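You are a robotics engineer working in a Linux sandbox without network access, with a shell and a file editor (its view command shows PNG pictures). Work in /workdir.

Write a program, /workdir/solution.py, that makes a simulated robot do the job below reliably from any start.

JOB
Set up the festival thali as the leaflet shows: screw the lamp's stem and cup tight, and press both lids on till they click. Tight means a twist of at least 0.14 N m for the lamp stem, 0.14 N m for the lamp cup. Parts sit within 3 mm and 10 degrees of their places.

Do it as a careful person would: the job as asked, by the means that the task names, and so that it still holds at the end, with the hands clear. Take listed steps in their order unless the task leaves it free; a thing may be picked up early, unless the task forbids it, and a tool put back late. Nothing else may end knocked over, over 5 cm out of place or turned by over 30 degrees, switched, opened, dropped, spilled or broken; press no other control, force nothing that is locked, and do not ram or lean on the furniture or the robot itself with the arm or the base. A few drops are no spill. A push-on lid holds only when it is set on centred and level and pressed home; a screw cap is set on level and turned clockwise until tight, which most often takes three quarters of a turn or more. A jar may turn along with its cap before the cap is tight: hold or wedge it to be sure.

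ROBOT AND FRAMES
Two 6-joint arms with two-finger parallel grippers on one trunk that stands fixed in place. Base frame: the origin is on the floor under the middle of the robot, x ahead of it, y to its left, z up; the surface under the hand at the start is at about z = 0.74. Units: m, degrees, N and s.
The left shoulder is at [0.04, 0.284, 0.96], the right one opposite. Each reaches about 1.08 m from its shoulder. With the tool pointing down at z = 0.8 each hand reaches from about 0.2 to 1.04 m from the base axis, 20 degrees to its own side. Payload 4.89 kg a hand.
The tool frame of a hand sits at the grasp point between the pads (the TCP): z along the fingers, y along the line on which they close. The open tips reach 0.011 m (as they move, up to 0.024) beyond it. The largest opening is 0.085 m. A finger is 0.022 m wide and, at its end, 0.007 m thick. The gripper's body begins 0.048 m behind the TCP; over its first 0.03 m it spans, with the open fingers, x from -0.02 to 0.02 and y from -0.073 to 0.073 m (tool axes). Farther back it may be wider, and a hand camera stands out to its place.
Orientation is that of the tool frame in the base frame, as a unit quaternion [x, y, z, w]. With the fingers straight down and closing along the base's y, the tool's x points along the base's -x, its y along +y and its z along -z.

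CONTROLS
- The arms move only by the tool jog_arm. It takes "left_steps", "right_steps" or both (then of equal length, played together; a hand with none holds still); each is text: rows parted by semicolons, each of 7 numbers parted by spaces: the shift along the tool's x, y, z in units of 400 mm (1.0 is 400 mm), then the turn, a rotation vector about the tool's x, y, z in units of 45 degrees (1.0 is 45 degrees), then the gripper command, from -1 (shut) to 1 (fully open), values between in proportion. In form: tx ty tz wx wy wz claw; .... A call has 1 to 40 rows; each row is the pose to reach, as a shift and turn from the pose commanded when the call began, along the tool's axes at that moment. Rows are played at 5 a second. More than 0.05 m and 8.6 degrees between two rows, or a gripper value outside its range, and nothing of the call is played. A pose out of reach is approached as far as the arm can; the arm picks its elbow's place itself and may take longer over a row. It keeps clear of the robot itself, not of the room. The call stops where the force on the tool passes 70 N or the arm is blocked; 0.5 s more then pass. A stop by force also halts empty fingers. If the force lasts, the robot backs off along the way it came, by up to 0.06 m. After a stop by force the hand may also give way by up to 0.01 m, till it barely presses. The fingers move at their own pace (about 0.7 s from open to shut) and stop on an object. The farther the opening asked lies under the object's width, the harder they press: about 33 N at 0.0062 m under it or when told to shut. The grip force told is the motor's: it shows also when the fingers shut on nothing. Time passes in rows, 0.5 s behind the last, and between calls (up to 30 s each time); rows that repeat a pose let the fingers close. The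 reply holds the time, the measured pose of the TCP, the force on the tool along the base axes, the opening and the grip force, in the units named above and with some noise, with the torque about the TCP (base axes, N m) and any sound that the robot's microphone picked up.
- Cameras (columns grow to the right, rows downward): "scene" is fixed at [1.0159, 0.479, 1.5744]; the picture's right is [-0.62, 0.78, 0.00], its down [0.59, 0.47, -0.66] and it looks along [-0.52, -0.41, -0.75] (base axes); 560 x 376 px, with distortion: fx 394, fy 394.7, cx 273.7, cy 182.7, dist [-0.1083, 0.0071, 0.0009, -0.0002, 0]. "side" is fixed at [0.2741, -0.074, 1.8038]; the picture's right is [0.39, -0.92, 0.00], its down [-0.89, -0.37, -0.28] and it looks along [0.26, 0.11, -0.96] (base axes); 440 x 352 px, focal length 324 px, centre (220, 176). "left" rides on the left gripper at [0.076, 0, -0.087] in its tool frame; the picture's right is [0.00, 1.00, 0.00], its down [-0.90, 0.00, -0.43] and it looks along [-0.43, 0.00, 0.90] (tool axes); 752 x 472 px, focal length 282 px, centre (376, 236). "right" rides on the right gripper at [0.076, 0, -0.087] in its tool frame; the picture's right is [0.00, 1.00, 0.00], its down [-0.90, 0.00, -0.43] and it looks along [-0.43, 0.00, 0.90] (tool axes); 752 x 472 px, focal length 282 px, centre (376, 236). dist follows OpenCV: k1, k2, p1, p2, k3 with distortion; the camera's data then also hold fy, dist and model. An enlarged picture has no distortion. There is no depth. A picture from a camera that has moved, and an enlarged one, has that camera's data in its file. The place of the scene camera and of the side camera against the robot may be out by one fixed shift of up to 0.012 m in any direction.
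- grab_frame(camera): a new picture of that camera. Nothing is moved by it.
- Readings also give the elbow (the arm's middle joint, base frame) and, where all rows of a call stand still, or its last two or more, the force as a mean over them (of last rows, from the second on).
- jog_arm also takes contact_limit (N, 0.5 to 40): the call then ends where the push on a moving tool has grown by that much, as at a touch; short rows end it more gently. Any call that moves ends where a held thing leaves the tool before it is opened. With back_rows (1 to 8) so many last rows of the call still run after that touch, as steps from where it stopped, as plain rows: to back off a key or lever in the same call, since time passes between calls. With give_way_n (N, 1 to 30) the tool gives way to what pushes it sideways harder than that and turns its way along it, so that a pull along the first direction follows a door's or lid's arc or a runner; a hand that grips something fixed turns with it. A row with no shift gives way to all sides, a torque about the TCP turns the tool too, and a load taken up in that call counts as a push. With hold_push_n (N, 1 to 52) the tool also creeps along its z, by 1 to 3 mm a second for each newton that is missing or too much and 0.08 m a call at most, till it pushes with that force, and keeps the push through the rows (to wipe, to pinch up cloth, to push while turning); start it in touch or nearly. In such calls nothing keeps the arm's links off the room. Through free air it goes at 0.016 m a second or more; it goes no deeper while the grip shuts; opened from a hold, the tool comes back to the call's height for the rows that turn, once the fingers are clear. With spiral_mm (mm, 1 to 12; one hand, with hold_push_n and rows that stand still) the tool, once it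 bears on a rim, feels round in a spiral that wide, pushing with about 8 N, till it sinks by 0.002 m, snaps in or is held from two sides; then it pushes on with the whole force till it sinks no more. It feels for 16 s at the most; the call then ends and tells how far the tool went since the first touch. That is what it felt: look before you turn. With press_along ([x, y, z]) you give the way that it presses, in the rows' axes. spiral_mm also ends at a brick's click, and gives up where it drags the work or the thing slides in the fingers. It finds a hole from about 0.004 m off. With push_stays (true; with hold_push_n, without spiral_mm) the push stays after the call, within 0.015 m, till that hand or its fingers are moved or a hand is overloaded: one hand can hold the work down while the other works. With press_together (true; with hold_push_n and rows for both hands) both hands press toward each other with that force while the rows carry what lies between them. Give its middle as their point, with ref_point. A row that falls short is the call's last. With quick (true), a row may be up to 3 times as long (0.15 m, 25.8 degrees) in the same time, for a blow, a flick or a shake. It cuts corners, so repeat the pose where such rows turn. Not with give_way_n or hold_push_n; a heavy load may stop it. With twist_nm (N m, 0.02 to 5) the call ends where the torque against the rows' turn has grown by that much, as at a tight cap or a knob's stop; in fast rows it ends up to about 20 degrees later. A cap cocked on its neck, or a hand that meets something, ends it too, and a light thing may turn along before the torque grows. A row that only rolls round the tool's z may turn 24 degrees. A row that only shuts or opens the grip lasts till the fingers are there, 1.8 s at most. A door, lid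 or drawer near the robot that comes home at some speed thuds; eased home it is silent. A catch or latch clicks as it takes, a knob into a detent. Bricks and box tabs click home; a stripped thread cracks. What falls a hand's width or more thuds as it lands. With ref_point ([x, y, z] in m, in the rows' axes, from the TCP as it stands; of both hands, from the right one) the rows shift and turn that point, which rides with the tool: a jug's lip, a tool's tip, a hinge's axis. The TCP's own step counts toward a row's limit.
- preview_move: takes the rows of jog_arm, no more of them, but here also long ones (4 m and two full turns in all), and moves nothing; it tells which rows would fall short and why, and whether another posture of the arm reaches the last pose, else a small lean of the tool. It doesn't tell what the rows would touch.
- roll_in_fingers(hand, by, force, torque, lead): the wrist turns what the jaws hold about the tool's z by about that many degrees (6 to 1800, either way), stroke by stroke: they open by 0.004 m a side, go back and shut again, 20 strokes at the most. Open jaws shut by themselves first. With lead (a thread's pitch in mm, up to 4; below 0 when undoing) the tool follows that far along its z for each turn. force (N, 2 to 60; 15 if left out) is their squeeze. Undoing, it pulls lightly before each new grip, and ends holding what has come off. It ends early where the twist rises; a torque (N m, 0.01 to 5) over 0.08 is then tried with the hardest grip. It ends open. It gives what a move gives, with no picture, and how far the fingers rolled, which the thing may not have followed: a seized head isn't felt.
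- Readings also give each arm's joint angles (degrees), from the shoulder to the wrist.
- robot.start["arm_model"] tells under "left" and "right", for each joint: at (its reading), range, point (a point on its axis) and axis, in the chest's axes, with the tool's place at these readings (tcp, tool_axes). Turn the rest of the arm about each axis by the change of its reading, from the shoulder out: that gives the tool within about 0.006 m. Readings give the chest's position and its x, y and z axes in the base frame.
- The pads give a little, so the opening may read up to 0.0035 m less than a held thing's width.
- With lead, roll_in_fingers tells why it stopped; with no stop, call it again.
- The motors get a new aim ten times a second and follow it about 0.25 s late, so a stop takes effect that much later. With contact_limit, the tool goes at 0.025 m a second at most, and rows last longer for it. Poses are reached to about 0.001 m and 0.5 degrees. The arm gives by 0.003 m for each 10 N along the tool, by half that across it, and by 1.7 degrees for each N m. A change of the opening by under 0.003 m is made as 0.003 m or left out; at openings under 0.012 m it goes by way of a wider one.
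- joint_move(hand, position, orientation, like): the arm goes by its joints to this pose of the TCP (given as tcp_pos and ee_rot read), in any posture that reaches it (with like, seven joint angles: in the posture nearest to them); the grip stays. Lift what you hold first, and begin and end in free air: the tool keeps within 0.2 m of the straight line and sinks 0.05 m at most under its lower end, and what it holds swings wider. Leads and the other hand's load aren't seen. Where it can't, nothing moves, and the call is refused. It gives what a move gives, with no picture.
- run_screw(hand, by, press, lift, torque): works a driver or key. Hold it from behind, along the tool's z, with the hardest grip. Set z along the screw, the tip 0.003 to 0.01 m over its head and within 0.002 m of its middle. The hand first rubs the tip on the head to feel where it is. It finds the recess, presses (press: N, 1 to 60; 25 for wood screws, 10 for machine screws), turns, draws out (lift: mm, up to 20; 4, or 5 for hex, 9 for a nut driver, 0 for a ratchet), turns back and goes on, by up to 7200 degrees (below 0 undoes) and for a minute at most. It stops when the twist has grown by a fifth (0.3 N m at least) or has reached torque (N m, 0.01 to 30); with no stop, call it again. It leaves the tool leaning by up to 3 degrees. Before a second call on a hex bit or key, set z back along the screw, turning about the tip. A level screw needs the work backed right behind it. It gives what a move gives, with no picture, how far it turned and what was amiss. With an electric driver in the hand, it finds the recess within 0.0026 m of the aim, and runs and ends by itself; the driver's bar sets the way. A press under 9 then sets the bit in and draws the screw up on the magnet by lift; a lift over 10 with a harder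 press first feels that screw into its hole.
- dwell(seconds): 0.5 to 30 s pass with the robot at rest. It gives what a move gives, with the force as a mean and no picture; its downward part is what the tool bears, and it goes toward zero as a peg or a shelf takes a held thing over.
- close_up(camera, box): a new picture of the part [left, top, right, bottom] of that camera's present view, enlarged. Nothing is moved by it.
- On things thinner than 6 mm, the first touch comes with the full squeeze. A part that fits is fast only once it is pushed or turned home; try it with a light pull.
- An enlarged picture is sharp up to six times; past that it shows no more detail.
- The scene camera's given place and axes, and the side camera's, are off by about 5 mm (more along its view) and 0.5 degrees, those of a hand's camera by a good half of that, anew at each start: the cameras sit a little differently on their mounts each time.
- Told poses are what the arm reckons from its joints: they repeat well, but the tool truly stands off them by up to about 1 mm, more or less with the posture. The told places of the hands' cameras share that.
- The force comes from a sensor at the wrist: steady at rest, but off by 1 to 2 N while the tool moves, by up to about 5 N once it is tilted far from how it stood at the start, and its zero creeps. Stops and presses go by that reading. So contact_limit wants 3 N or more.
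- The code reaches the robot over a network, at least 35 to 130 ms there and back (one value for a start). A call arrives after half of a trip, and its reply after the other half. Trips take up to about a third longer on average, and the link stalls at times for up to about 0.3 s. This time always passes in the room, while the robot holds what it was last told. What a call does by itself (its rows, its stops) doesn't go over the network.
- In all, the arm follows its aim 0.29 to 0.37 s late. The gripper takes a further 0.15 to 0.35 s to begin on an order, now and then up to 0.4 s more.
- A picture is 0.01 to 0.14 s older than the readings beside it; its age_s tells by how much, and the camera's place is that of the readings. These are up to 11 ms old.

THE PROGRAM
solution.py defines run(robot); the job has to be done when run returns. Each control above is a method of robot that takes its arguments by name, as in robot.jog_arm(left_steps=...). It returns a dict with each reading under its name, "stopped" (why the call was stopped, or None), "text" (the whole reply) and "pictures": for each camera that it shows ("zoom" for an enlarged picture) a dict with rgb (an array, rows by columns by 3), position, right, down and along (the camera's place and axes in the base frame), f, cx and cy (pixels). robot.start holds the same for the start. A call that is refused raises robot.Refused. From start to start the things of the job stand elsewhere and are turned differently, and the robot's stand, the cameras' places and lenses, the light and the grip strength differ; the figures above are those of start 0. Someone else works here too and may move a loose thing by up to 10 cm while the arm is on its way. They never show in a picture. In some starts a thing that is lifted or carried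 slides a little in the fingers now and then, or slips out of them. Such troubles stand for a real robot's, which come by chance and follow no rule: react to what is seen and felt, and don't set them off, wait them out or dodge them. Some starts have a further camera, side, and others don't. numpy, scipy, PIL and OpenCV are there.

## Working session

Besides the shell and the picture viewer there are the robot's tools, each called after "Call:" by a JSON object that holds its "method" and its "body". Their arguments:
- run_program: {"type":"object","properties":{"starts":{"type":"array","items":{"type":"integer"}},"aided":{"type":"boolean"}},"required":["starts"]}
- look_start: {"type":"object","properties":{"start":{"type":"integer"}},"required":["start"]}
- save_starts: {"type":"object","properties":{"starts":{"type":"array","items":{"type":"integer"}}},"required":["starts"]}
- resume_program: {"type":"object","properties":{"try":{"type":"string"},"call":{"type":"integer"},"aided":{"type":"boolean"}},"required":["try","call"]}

Start 0 reads:
clock: 0.0
left_tcp_pos: [0.5919, 0.2047, 1.0475]
left_ee_rot: [0.0, 1.0, 0.0, 0.0]
left_wrist_force: [0.0, 0.0, 0.0]
left_ft_torque: [0.0, 0.0, 0.0]
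left_gripper_width: 0.0853
left_finger_force: 0.0
left_joint angles: [8.5, 10.3, 0.0, 92.7, 103.0, 90.0, 8.5]
left_elbow: [0.134, 0.4022, 1.3779]
right_tcp_pos: [0.6948, -0.3847, 1.0274]
right_ee_rot: [0.001, 1.0, 0.0, 0.001]
right_wrist_force: [0.0, 0.0, 0.0]
right_ft_torque: [0.0, 0.0, 0.0]
right_gripper_width: 0.0853
right_finger_force: 0.0
right_joint angles: [-9.0, 19.3, 0.0, 84.3, 103.6, 90.0, -8.9]
right_elbow: [0.2001, -0.4349, 1.361]
chest position: [-0.0001, 0.0002, 0.9601]
chest axes: [[1.0, 0.0, 0.0], [0.0, 1.0, 0.0], [0.0, 0.0, 1.0]]
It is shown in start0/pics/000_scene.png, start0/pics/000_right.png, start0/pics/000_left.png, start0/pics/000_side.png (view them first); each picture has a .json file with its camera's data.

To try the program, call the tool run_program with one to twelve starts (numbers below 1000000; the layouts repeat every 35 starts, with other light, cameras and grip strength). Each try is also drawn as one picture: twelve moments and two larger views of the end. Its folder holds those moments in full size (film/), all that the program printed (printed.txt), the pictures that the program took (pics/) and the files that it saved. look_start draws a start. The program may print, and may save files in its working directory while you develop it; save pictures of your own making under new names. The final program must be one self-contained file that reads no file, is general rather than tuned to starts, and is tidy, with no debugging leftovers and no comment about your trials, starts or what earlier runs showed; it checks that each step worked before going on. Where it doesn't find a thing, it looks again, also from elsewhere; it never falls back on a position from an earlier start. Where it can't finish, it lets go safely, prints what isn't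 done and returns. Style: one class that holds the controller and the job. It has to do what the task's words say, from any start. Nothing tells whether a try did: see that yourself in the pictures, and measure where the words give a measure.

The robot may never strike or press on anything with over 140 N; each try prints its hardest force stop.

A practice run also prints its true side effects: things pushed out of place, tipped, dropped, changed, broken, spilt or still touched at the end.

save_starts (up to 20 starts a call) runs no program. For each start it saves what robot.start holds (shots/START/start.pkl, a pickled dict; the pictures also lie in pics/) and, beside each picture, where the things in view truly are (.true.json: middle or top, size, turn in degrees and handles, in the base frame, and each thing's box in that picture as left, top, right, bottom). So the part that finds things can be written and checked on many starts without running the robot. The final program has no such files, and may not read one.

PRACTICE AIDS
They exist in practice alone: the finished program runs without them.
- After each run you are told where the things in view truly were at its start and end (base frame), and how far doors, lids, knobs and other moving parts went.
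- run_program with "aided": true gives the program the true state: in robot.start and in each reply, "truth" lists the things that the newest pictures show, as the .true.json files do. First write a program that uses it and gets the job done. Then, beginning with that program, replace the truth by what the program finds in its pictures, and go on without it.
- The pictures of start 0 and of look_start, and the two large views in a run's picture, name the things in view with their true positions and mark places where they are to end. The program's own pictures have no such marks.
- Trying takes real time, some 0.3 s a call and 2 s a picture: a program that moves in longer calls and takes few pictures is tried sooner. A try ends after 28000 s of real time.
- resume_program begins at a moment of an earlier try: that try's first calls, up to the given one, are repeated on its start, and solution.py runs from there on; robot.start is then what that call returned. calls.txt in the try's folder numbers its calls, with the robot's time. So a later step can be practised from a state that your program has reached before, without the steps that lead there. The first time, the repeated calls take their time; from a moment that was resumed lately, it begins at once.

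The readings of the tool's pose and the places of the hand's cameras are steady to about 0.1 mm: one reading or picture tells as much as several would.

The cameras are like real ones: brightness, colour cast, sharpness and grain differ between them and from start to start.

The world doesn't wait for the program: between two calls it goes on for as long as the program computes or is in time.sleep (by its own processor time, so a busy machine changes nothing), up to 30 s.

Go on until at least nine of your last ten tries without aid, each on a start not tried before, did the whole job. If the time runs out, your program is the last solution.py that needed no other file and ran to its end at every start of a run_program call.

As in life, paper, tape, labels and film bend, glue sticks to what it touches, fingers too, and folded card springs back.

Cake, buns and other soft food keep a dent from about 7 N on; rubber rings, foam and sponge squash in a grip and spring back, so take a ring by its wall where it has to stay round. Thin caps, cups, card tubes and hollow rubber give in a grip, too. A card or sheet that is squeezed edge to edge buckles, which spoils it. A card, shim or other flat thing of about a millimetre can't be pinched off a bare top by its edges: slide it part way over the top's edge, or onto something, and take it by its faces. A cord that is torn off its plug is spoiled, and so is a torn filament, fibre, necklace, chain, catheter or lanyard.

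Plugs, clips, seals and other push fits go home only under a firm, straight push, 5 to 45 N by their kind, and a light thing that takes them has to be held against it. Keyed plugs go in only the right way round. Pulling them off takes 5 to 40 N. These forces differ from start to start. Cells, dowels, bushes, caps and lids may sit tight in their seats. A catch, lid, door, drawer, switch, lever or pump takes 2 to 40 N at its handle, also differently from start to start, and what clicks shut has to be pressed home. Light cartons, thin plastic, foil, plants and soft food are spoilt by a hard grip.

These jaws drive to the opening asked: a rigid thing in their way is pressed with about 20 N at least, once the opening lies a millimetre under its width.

```bash
cd /workdir; ls -laR . | head -50; cat start0/pics/*.json | head -200
```

```text
.:
total 16
drwxr-xr-x  4 agent agent 4096 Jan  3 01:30 .
drwxr-xr-x 22 root  root  4096 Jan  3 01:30 ..
drwxr-xr-x  2 agent agent 4096 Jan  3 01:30 pics
drwxr-xr-x  3 agent agent 4096 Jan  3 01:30 start0

./pics:
total 8
drwxr-xr-x 2 agent agent 4096 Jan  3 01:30 .
drwxr-xr-x 4 agent agent 4096 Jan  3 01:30 ..

./start0:
total 12
drwxr-xr-x 3 agent agent 4096 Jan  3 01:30 .
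drwxr-xr-x 4 agent agent 4096 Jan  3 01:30 ..
drwxr-xr-x 2 agent agent 4096 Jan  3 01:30 pics

./start0/pics:
total 1576
drwxr-xr-x 2 agent agent   4096 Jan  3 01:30 .
drwxr-xr-x 3 agent agent   4096 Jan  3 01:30 ..
-rw-r--r-- 1 agent agent    197 Jan  1  1970 000_left.json
-rw-r--r-- 1 agent agent 429966 Jan  1  1970 000_left.png
-rw-r--r-- 1 agent agent    198 Jan  1  1970 000_right.json
-rw-r--r-- 1 agent agent 541901 Jan  1  1970 000_right.png
-rw-r--r-- 1 agent agent    275 Jan  1  1970 000_scene.json
-rw-r--r-- 1 agent agent 360518 Jan  1  1970 000_scene.png
-rw-r--r-- 1 agent agent    195 Jan  1  1970 000_side.json
-rw-r--r-- 1 agent agent 248385 Jan  1  1970 000_side.png
{"position": [0.5152, 0.2055, 1.1336], "right": [-0.0008, 1.0, -0.0013], "down": [0.9032, 0.0014, 0.4292], "along": [0.4292, -0.0009, -0.9032], "f": 282.4, "cx": 376.0, "cy": 236.0, "age_s": 0.129}{"position": [0.6181, -0.3849, 1.1135], "right": [0.0022, 1.0, -0.0009], "down": [0.9025, -0.0016, 0.4307], "along": [0.4307, -0.0016, -0.9025], "f": 282.4, "cx": 376.0, "cy": 236.0, "age_s": 0.108}{"position": [1.0159, 0.479, 1.5744], "right": [-0.6204, 0.7843, 0.0], "down": [0.5883, 0.4654, -0.6613], "along": [-0.5187, -0.4103, -0.7501], "f": 394.0, "cx": 273.7, "cy": 182.7, "fy": 394.7, "dist": [-0.1083, 0.0071, 0.0009, -0.0002, 0], "model": "radial", "age_s": 0.11}{"position": [0.2741, -0.074, 1.8038], "right": [0.3851, -0.9229, 0.0], "down": [-0.886, -0.3697, -0.2799], "along": [0.2583, 0.1078, -0.96], "f": 324.0, "cx": 220.0, "cy": 176.0, "age_s": 0.136}
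```

View /workdir/start0/pics/000_scene.png

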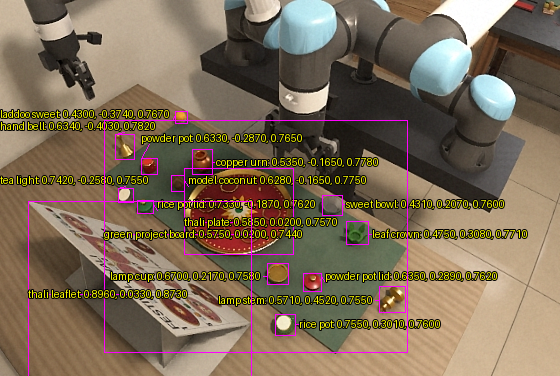

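View /workdir/start0/pics/000_side.png

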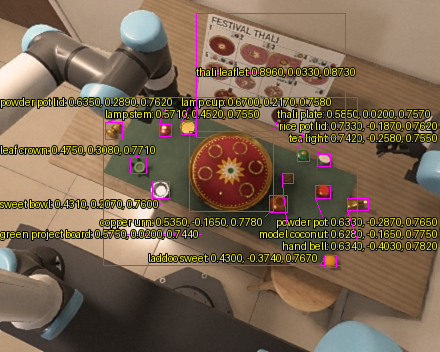

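View /workdir/start0/pics/000_left.png

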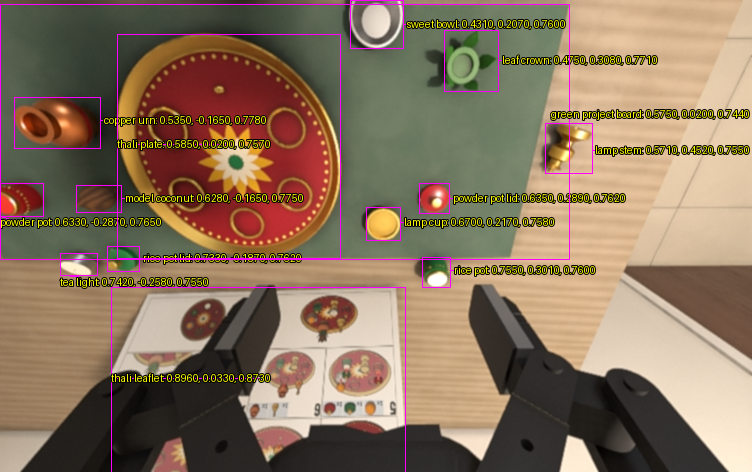

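View /workdir/start0/pics/000_right.png

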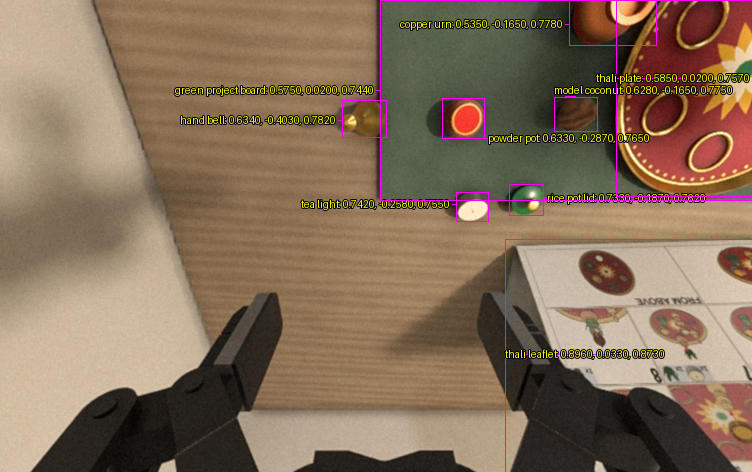

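Call:
{"method": "save_starts", "body": {"starts": [0,1,2,3,4,5,6,7,8,9,10,11,12,13,14,15,16,17,18,19]}}

```text
shots/0: start.pkl, pics/000_scene.true.json, pics/000_right.true.json, pics/000_left.true.json, pics/000_side.true.json
shots/1: start.pkl, pics/000_scene.true.json, pics/000_right.true.json, pics/000_left.true.json, pics/000_side.true.json
shots/2: start.pkl, pics/000_scene.true.json, pics/000_right.true.json, pics/000_left.true.json, pics/000_side.true.json
shots/3: start.pkl, pics/000_scene.true.json, pics/000_right.true.json, pics/000_left.true.json, pics/000_side.true.json
shots/4: start.pkl, pics/000_scene.true.json, pics/000_right.true.json, pics/000_left.true.json, pics/000_side.true.json
shots/5: start.pkl, pics/000_scene.true.json, pics/000_right.true.json, pics/000_left.true.json, pics/000_side.true.json
shots/6: start.pkl, pics/000_scene.true.json, pics/000_right.true.json, pics/000_left.true.json, pics/000_side.true.json
shots/7: start.pkl, pics/000_scene.true.json, pics/000_right.true.json, pics/000_left.true.json, pics/000_side.true.json
shots/8: start.pkl, pics/000_scene.true.json, pics/000_right.true.json, pics/000_left.true.json, pics/000_side.true.json
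shots/9: start.pkl, pics/000_scene.true.json, pics/000_right.true.json, pics/000_left.true.json, pics/000_side.true.json
shots/10: start.pkl, pics/000_scene.true.json, pics/000_right.true.json, pics/000_left.true.json, pics/000_side.true.json
shots/11: start.pkl, pics/000_scene.true.json, pics/000_right.true.json, pics/000_left.true.json, pics/000_side.true.json
shots/12: start.pkl, pics/000_scene.true.json, pics/000_right.true.json, pics/000_left.true.json, pics/000_side.true.json
shots/13: start.pkl, pics/000_scene.true.json, pics/000_right.true.json, pics/000_left.true.json, pics/000_side.true.json
shots/14: start.pkl, pics/000_scene.true.json, pics/000_right.true.json, pics/000_left.true.json, pics/000_side.true.json
shots/15: start.pkl, pics/000_scene.true.json, pics/000_right.true.json, pics/000_left.true.json, pics/000_side.true.json
shots/16: start.pkl, pics/000_scene.true.json, pics/000_right.true.json, pics/000_left.true.json, pics/000_side.true.json
shots/17: start.pkl, pics/000_scene.true.json, pics/000_right.true.json, pics/000_left.true.json, pics/000_side.true.json
shots/18: start.pkl, pics/000_scene.true.json, pics/000_right.true.json, pics/000_left.true.json, pics/000_side.true.json
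shots/19: start.pkl, pics/000_scene.true.json, pics/000_right.true.json, pics/000_left.true.json, pics/000_side.true.json
```

```bash
cd /workdir; nproc; free -g; python3 -V; python3 -c "import cv2, scipy, numpy; print(cv2.__version__, scipy.__version__, numpy.__version__)"; pip list 2>/dev/null | head -50; which gcc g++ cc
```

```text
2
               total        used        free      shared  buff/cache   available
Mem:               3           0           3           0           0           3
Swap:              0           0           0
Python 3.13.15
4.12.0 1.16.1 2.3.5which: no gcc in (/usr/local/sbin:/usr/local/bin:/usr/sbin:/usr/bin:/sbin:/bin)
which: no g++ in (/usr/local/sbin:/usr/local/bin:/usr/sbin:/usr/bin:/sbin:/bin)
which: no cc in (/usr/local/sbin:/usr/local/bin:/usr/sbin:/usr/bin:/sbin:/bin)
```

```bash
cd /workdir; ls -la shots/0 shots/0/pics; cat shots/0/pics/000_scene.true.json; echo; python3 -c "
import pickle
d=pickle.load(open('shots/0/start.pkl','rb'))
for k,v in d.items():
    if k=='pictures':
        for c,p in v.items():
            print(c,{a:(b.shape if hasattr(b,'shape') else b) for a,b in p.items()})
    else: print(k,':',v)
"
```

```text
shots/0:
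total 3168
drwxr-xr-x  3 agent agent    4096 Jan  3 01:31 .
drwxr-xr-x 22 agent agent    4096 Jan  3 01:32 ..
drwxr-xr-x  2 agent agent    4096 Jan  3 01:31 pics
-rw-r--r--  1 agent agent 3231144 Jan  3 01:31 start.pkl

shots/0/pics:
total 1596
drwxr-xr-x 2 agent agent   4096 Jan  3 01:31 .
drwxr-xr-x 3 agent agent   4096 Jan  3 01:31 ..
-rw-r--r-- 1 agent agent    197 Jan  1  1970 000_left.json
-rw-r--r-- 1 agent agent 426700 Jan  1  1970 000_left.png
-rw-r--r-- 1 agent agent   2709 Jan  1  1970 000_left.true.json
-rw-r--r-- 1 agent agent    198 Jan  1  1970 000_right.json
-rw-r--r-- 1 agent agent 565952 Jan  1  1970 000_right.png
-rw-r--r-- 1 agent agent   2573 Jan  1  1970 000_right.true.json
-rw-r--r-- 1 agent agent    275 Jan  1  1970 000_scene.json
-rw-r--r-- 1 agent agent 354465 Jan  1  1970 000_scene.png
-rw-r--r-- 1 agent agent   2784 Jan  1  1970 000_scene.true.json
-rw-r--r-- 1 agent agent    195 Jan  1  1970 000_side.json
-rw-r--r-- 1 agent agent 234707 Jan  1  1970 000_side.png
-rw-r--r-- 1 agent agent   2754 Jan  1  1970 000_side.true.json
{"time_s": 0.0, "things": [{"name": "tea light", "centre": [0.742, -0.258, 0.755], "size": [0.038, 0.038, 0.016], "yaw": -157.0, "tilt": 24, "foot_top_z": [0.737, 0.772], "box": [118, 188, 133, 202]}, {"name": "powder pot", "centre": [0.633, -0.287, 0.765], "size": [0.04, 0.04, 0.032], "yaw": 175.0, "tilt": 0, "foot_top_z": [0.749, 0.781], "box": [141, 158, 157, 174]}, {"name": "rice pot", "centre": [0.755, 0.301, 0.76], "size": [0.04, 0.04, 0.032], "yaw": -98.0, "tilt": 15, "foot_top_z": [0.739, 0.782], "box": [275, 314, 295, 335]}, {"name": "copper urn", "centre": [0.535, -0.165, 0.778], "size": [0.056, 0.056, 0.058], "yaw": 98.0, "tilt": 0, "foot_top_z": [0.749, 0.807], "box": [192, 149, 212, 174]}, {"name": "leaf crown",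 "centre": [0.475, 0.308, 0.771], "size": [0.053, 0.056, 0.043], "yaw": 98.0, "tilt": 0, "foot_top_z": [0.749, 0.792], "box": [346, 221, 368, 244]}, {"name": "model coconut", "centre": [0.628, -0.165, 0.775], "size": [0.035, 0.035, 0.053], "yaw": -180.0, "tilt": 0, "foot_top_z": [0.749, 0.802], "box": [171, 175, 184, 191]}, {"name": "hand bell", "centre": [0.634, -0.403, 0.782], "size": [0.04, 0.04, 0.076], "yaw": 101.0, "tilt": 17, "foot_top_z": [0.739, 0.825], "box": [115, 134, 134, 159]}, {"name": "sweet bowl", "centre": [0.431, 0.207, 0.76], "size": [0.055, 0.055, 0.023], "yaw": -94.0, "tilt": 0, "foot_top_z": [0.749, 0.772], "box": [322, 195, 342, 215]}, {"name": "laddoo sweet", "centre": [0.43, -0.374, 0.767], "size": [0.036, 0.036, 0.036], "yaw": -54.0, "tilt": 0, "foot_top_z": [0.749, 0.785], "box": [175, 111, 187, 123]}, {"name": "lamp stem", "centre": [0.571, 0.452, 0.755], "size": [0.038, 0.038, 0.06], "yaw": 69.0, "tilt": 99, "foot_top_z": [0.724, 0.787], "box": [379, 286, 405, 312]}, {"name": "lamp cup", "centre": [0.67, 0.217, 0.758], "size": [0.048, 0.048, 0.019], "yaw": -85.0, "tilt": 0, "foot_top_z": [0.749, 0.768], "box": [267, 263, 288, 284]}, {"name": "powder pot lid", "centre": [0.635, 0.289, 0.762], "size": [0.041, 0.041, 0.026], "yaw": -102.0, "tilt": 0, "foot_top_z": [0.749, 0.775], "box": [303, 273, 321, 291]}, {"name": "rice pot lid", "centre": [0.733, -0.187, 0.762], "size": [0.041, 0.041, 0.026], "yaw": 54.0, "tilt": 0, "foot_top_z": [0.749, 0.775], "box": [137, 200, 153, 213]}, {"name": "thali plate", "centre": [0.585, 0.02, 0.757], "size": [0.28, 0.28, 0.016], "yaw": -90.0, "tilt": 0, "foot_top_z": [0.749, 0.765], "box": [184, 168, 293, 254]}, {"name": "green project board", "centre": [0.575, 0.02, 0.744], "size": [0.8, 0.32, 0.009], "yaw":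 -90.0, "tilt": 0, "foot_top_z": [0.74, 0.749], "box": [104, 120, 407, 352]}, {"name": "thali leaflet", "centre": [0.896, 0.033, 0.873], "size": [0.42, 0.193, 0.265], "yaw": -88.0, "tilt": 0, "foot_top_z": [0.74, 1.005], "box": [28, 201, 251, 391]}]}
stopped : None
text : clock: 0.0
left_tcp_pos: [0.5919, 0.2047, 1.0475]
left_ee_rot: [0.0, 1.0, 0.0, 0.0]
left_wrist_force: [0.0, 0.0, 0.0]
left_ft_torque: [0.0, 0.0, 0.0]
left_gripper_width: 0.0853
left_finger_force: 0.0
left_joint angles: [8.5, 10.3, 0.0, 92.7, 103.0, 90.0, 8.5]
left_elbow: [0.134, 0.4022, 1.3779]
right_tcp_pos: [0.6948, -0.3847, 1.0274]
right_ee_rot: [0.001, 1.0, 0.0, 0.001]
right_wrist_force: [0.0, 0.0, 0.0]
right_ft_torque: [0.0, 0.0, 0.0]
right_gripper_width: 0.0853
right_finger_force: 0.0
right_joint angles: [-9.0, 19.3, 0.0, 84.3, 103.6, 90.0, -8.9]
right_elbow: [0.2001, -0.4349, 1.361]
chest position: [-0.0001, 0.0002, 0.9601]
chest axes: [[1.0, 0.0, 0.0], [0.0, 1.0, 0.0], [0.0, 0.0, 1.0]]
clock : 0.0
left_tcp_pos : [0.5919, 0.2047, 1.0475]
left_ee_rot : [0.0, 1.0, 0.0, 0.0]
left_wrist_force : [0.0, 0.0, 0.0]
left_ft_torque : [0.0, 0.0, 0.0]
left_gripper_width : 0.0853
left_finger_force : 0.0
left_joint angles : [8.5, 10.3, 0.0, 92.7, 103.0, 90.0, 8.5]
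left_elbow : [0.134, 0.4022, 1.3779]
right_tcp_pos : [0.6948, -0.3847, 1.0274]
right_ee_rot : [0.001, 1.0, 0.0, 0.001]
right_wrist_force : [0.0, 0.0, 0.0]
right_ft_torque : [0.0, 0.0, 0.0]
right_gripper_width : 0.0853
right_finger_force : 0.0
right_joint angles : [-9.0, 19.3, 0.0, 84.3, 103.6, 90.0, -8.9]
right_elbow : [0.2001, -0.4349, 1.361]
chest position : [-0.0001, 0.0002, 0.9601]
chest axes : [[1.0, 0.0, 0.0], [0.0, 1.0, 0.0], [0.0, 0.0, 1.0]]
scene {'position': (3,), 'right': (3,), 'down': (3,), 'along': (3,), 'f': 394.0, 'cx': 273.7, 'cy': 182.7, 'fy': 394.7, 'dist': (5,), 'model': 'radial', 'age_s': 0.11, 'rgb': (376, 560, 3)}
right {'position': (3,), 'right': (3,), 'down': (3,), 'along': (3,), 'f': 282.4, 'cx': 376.0, 'cy': 236.0, 'age_s': 0.108, 'rgb': (472, 752, 3)}
left {'position': (3,), 'right': (3,), 'down': (3,), 'along': (3,), 'f': 282.4, 'cx': 376.0, 'cy': 236.0, 'age_s': 0.129, 'rgb': (472, 752, 3)}
side {'position': (3,), 'right': (3,), 'down': (3,), 'along': (3,), 'f': 324.0, 'cx': 220.0, 'cy': 176.0, 'age_s': 0.136, 'rgb': (352, 440, 3)}
arm_model : {'left': {'at': [8.5, 10.32, 0.0, 92.73, 103.03, 89.96, 8.52], 'range': [[-170.0, 170.0], [-95.0, 112.0], [0.0, 0.0], [2.0, 164.0], [-66.0, 273.0], [-170.0, 170.0], [-175.0, 175.0]], 'point': [[0.06, 0.42, 0.0], [0.0396, 0.2835, 0.0], [0.0396, 0.2835, 0.0], [0.1343, 0.4018, 0.4181], [0.512, 0.3454, 0.3296], [0.4932, 0.2198, 0.3296], [0.592, 0.2049, 0.2295]], 'axis': [[0.0, 0.0, -1.0], [0.1478, 0.989, 0.0], [0.0, 0.0, 0.0], [0.1478, 0.989, 0.0], [-0.1478, -0.989, 0.0], [0.989, -0.1478, -0.0004], [0.0005, 0.0006, 1.0]], 'slides': [False, False, False, False, False, False, False], 'tcp': [0.592, 0.2048, 0.0875], 'tool_axes': [[-1.0, -0.0004, 0.0005], [-0.0004, 1.0, -0.0006], [-0.0005, -0.0006, -1.0]]}, 'right':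 {'at': [-8.98, 19.26, 0.0, 84.27, 103.59, 90.01, -8.85], 'range': [[-170.0, 170.0], [-95.0, 112.0], [0.0, 0.0], [2.0, 164.0], [-66.0, 273.0], [-170.0, 170.0], [-175.0, 175.0]], 'point': [[0.06, -0.42, 0.0], [0.0815, -0.2837, 0.0], [0.0815, -0.2837, 0.0], [0.1996, -0.435, 0.4012], [0.576, -0.4945, 0.3095], [0.5958, -0.369, 0.3095], [0.6947, -0.3847, 0.2096]], 'axis': [[0.0, 0.0, 1.0], [0.1561, 0.9877, 0.0], [0.0, 0.0, 0.0], [0.1561, 0.9877, 0.0], [-0.1561, -0.9877, 0.0], [-0.9877, 0.1561, -0.001], [0.0009, -0.0003, -1.0]], 'slides': [False, False, False, False, False, False, False], 'tcp': [0.6949, -0.3847, 0.0676], 'tool_axes': [[-1.0, 0.0023, -0.0009], [0.0023, 1.0, -0.0003], [0.0009, -0.0003, -1.0]]}}
```

Call:
{"method": "save_starts", "body": {"starts": [20,21,22,23,24,25,26,27,28,29,30,31,32,33,34,35,36,37,38,39]}}

```text
shots/20: start.pkl, pics/000_scene.true.json, pics/000_right.true.json, pics/000_left.true.json, pics/000_side.true.json
shots/21: start.pkl, pics/000_scene.true.json, pics/000_right.true.json, pics/000_left.true.json, pics/000_side.true.json
shots/22: start.pkl, pics/000_scene.true.json, pics/000_right.true.json, pics/000_left.true.json, pics/000_side.true.json
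shots/23: start.pkl, pics/000_scene.true.json, pics/000_right.true.json, pics/000_left.true.json, pics/000_side.true.json
shots/24: start.pkl, pics/000_scene.true.json, pics/000_right.true.json, pics/000_left.true.json, pics/000_side.true.json
shots/25: start.pkl, pics/000_scene.true.json, pics/000_right.true.json, pics/000_left.true.json, pics/000_side.true.json
shots/26: start.pkl, pics/000_scene.true.json, pics/000_right.true.json, pics/000_left.true.json, pics/000_side.true.json
shots/27: start.pkl, pics/000_scene.true.json, pics/000_right.true.json, pics/000_left.true.json, pics/000_side.true.json
shots/28: start.pkl, pics/000_scene.true.json, pics/000_right.true.json, pics/000_left.true.json, pics/000_side.true.json
shots/29: start.pkl, pics/000_scene.true.json, pics/000_right.true.json, pics/000_left.true.json, pics/000_side.true.json
shots/30: start.pkl, pics/000_scene.true.json, pics/000_right.true.json, pics/000_left.true.json, pics/000_side.true.json
shots/31: start.pkl, pics/000_scene.true.json, pics/000_right.true.json, pics/000_left.true.json, pics/000_side.true.json
shots/32: start.pkl, pics/000_scene.true.json, pics/000_right.true.json, pics/000_left.true.json, pics/000_side.true.json
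shots/33: start.pkl, pics/000_scene.true.json, pics/000_right.true.json, pics/000_left.true.json, pics/000_side.true.json
shots/34: start.pkl, pics/000_scene.true.json, pics/000_right.true.json, pics/000_left.true.json, pics/000_side.true.json
shots/35: start.pkl, pics/000_scene.true.json, pics/000_right.true.json, pics/000_left.true.json, pics/000_side.true.json
shots/36: start.pkl, pics/000_scene.true.json, pics/000_right.true.json, pics/000_left.true.json, pics/000_side.true.json
shots/37: start.pkl, pics/000_scene.true.json, pics/000_right.true.json, pics/000_left.true.json, pics/000_side.true.json
shots/38: start.pkl, pics/000_scene.true.json, pics/000_right.true.json, pics/000_left.true.json, pics/000_side.true.json
shots/39: start.pkl, pics/000_scene.true.json, pics/000_right.true.json, pics/000_left.true.json, pics/000_side.true.json
```

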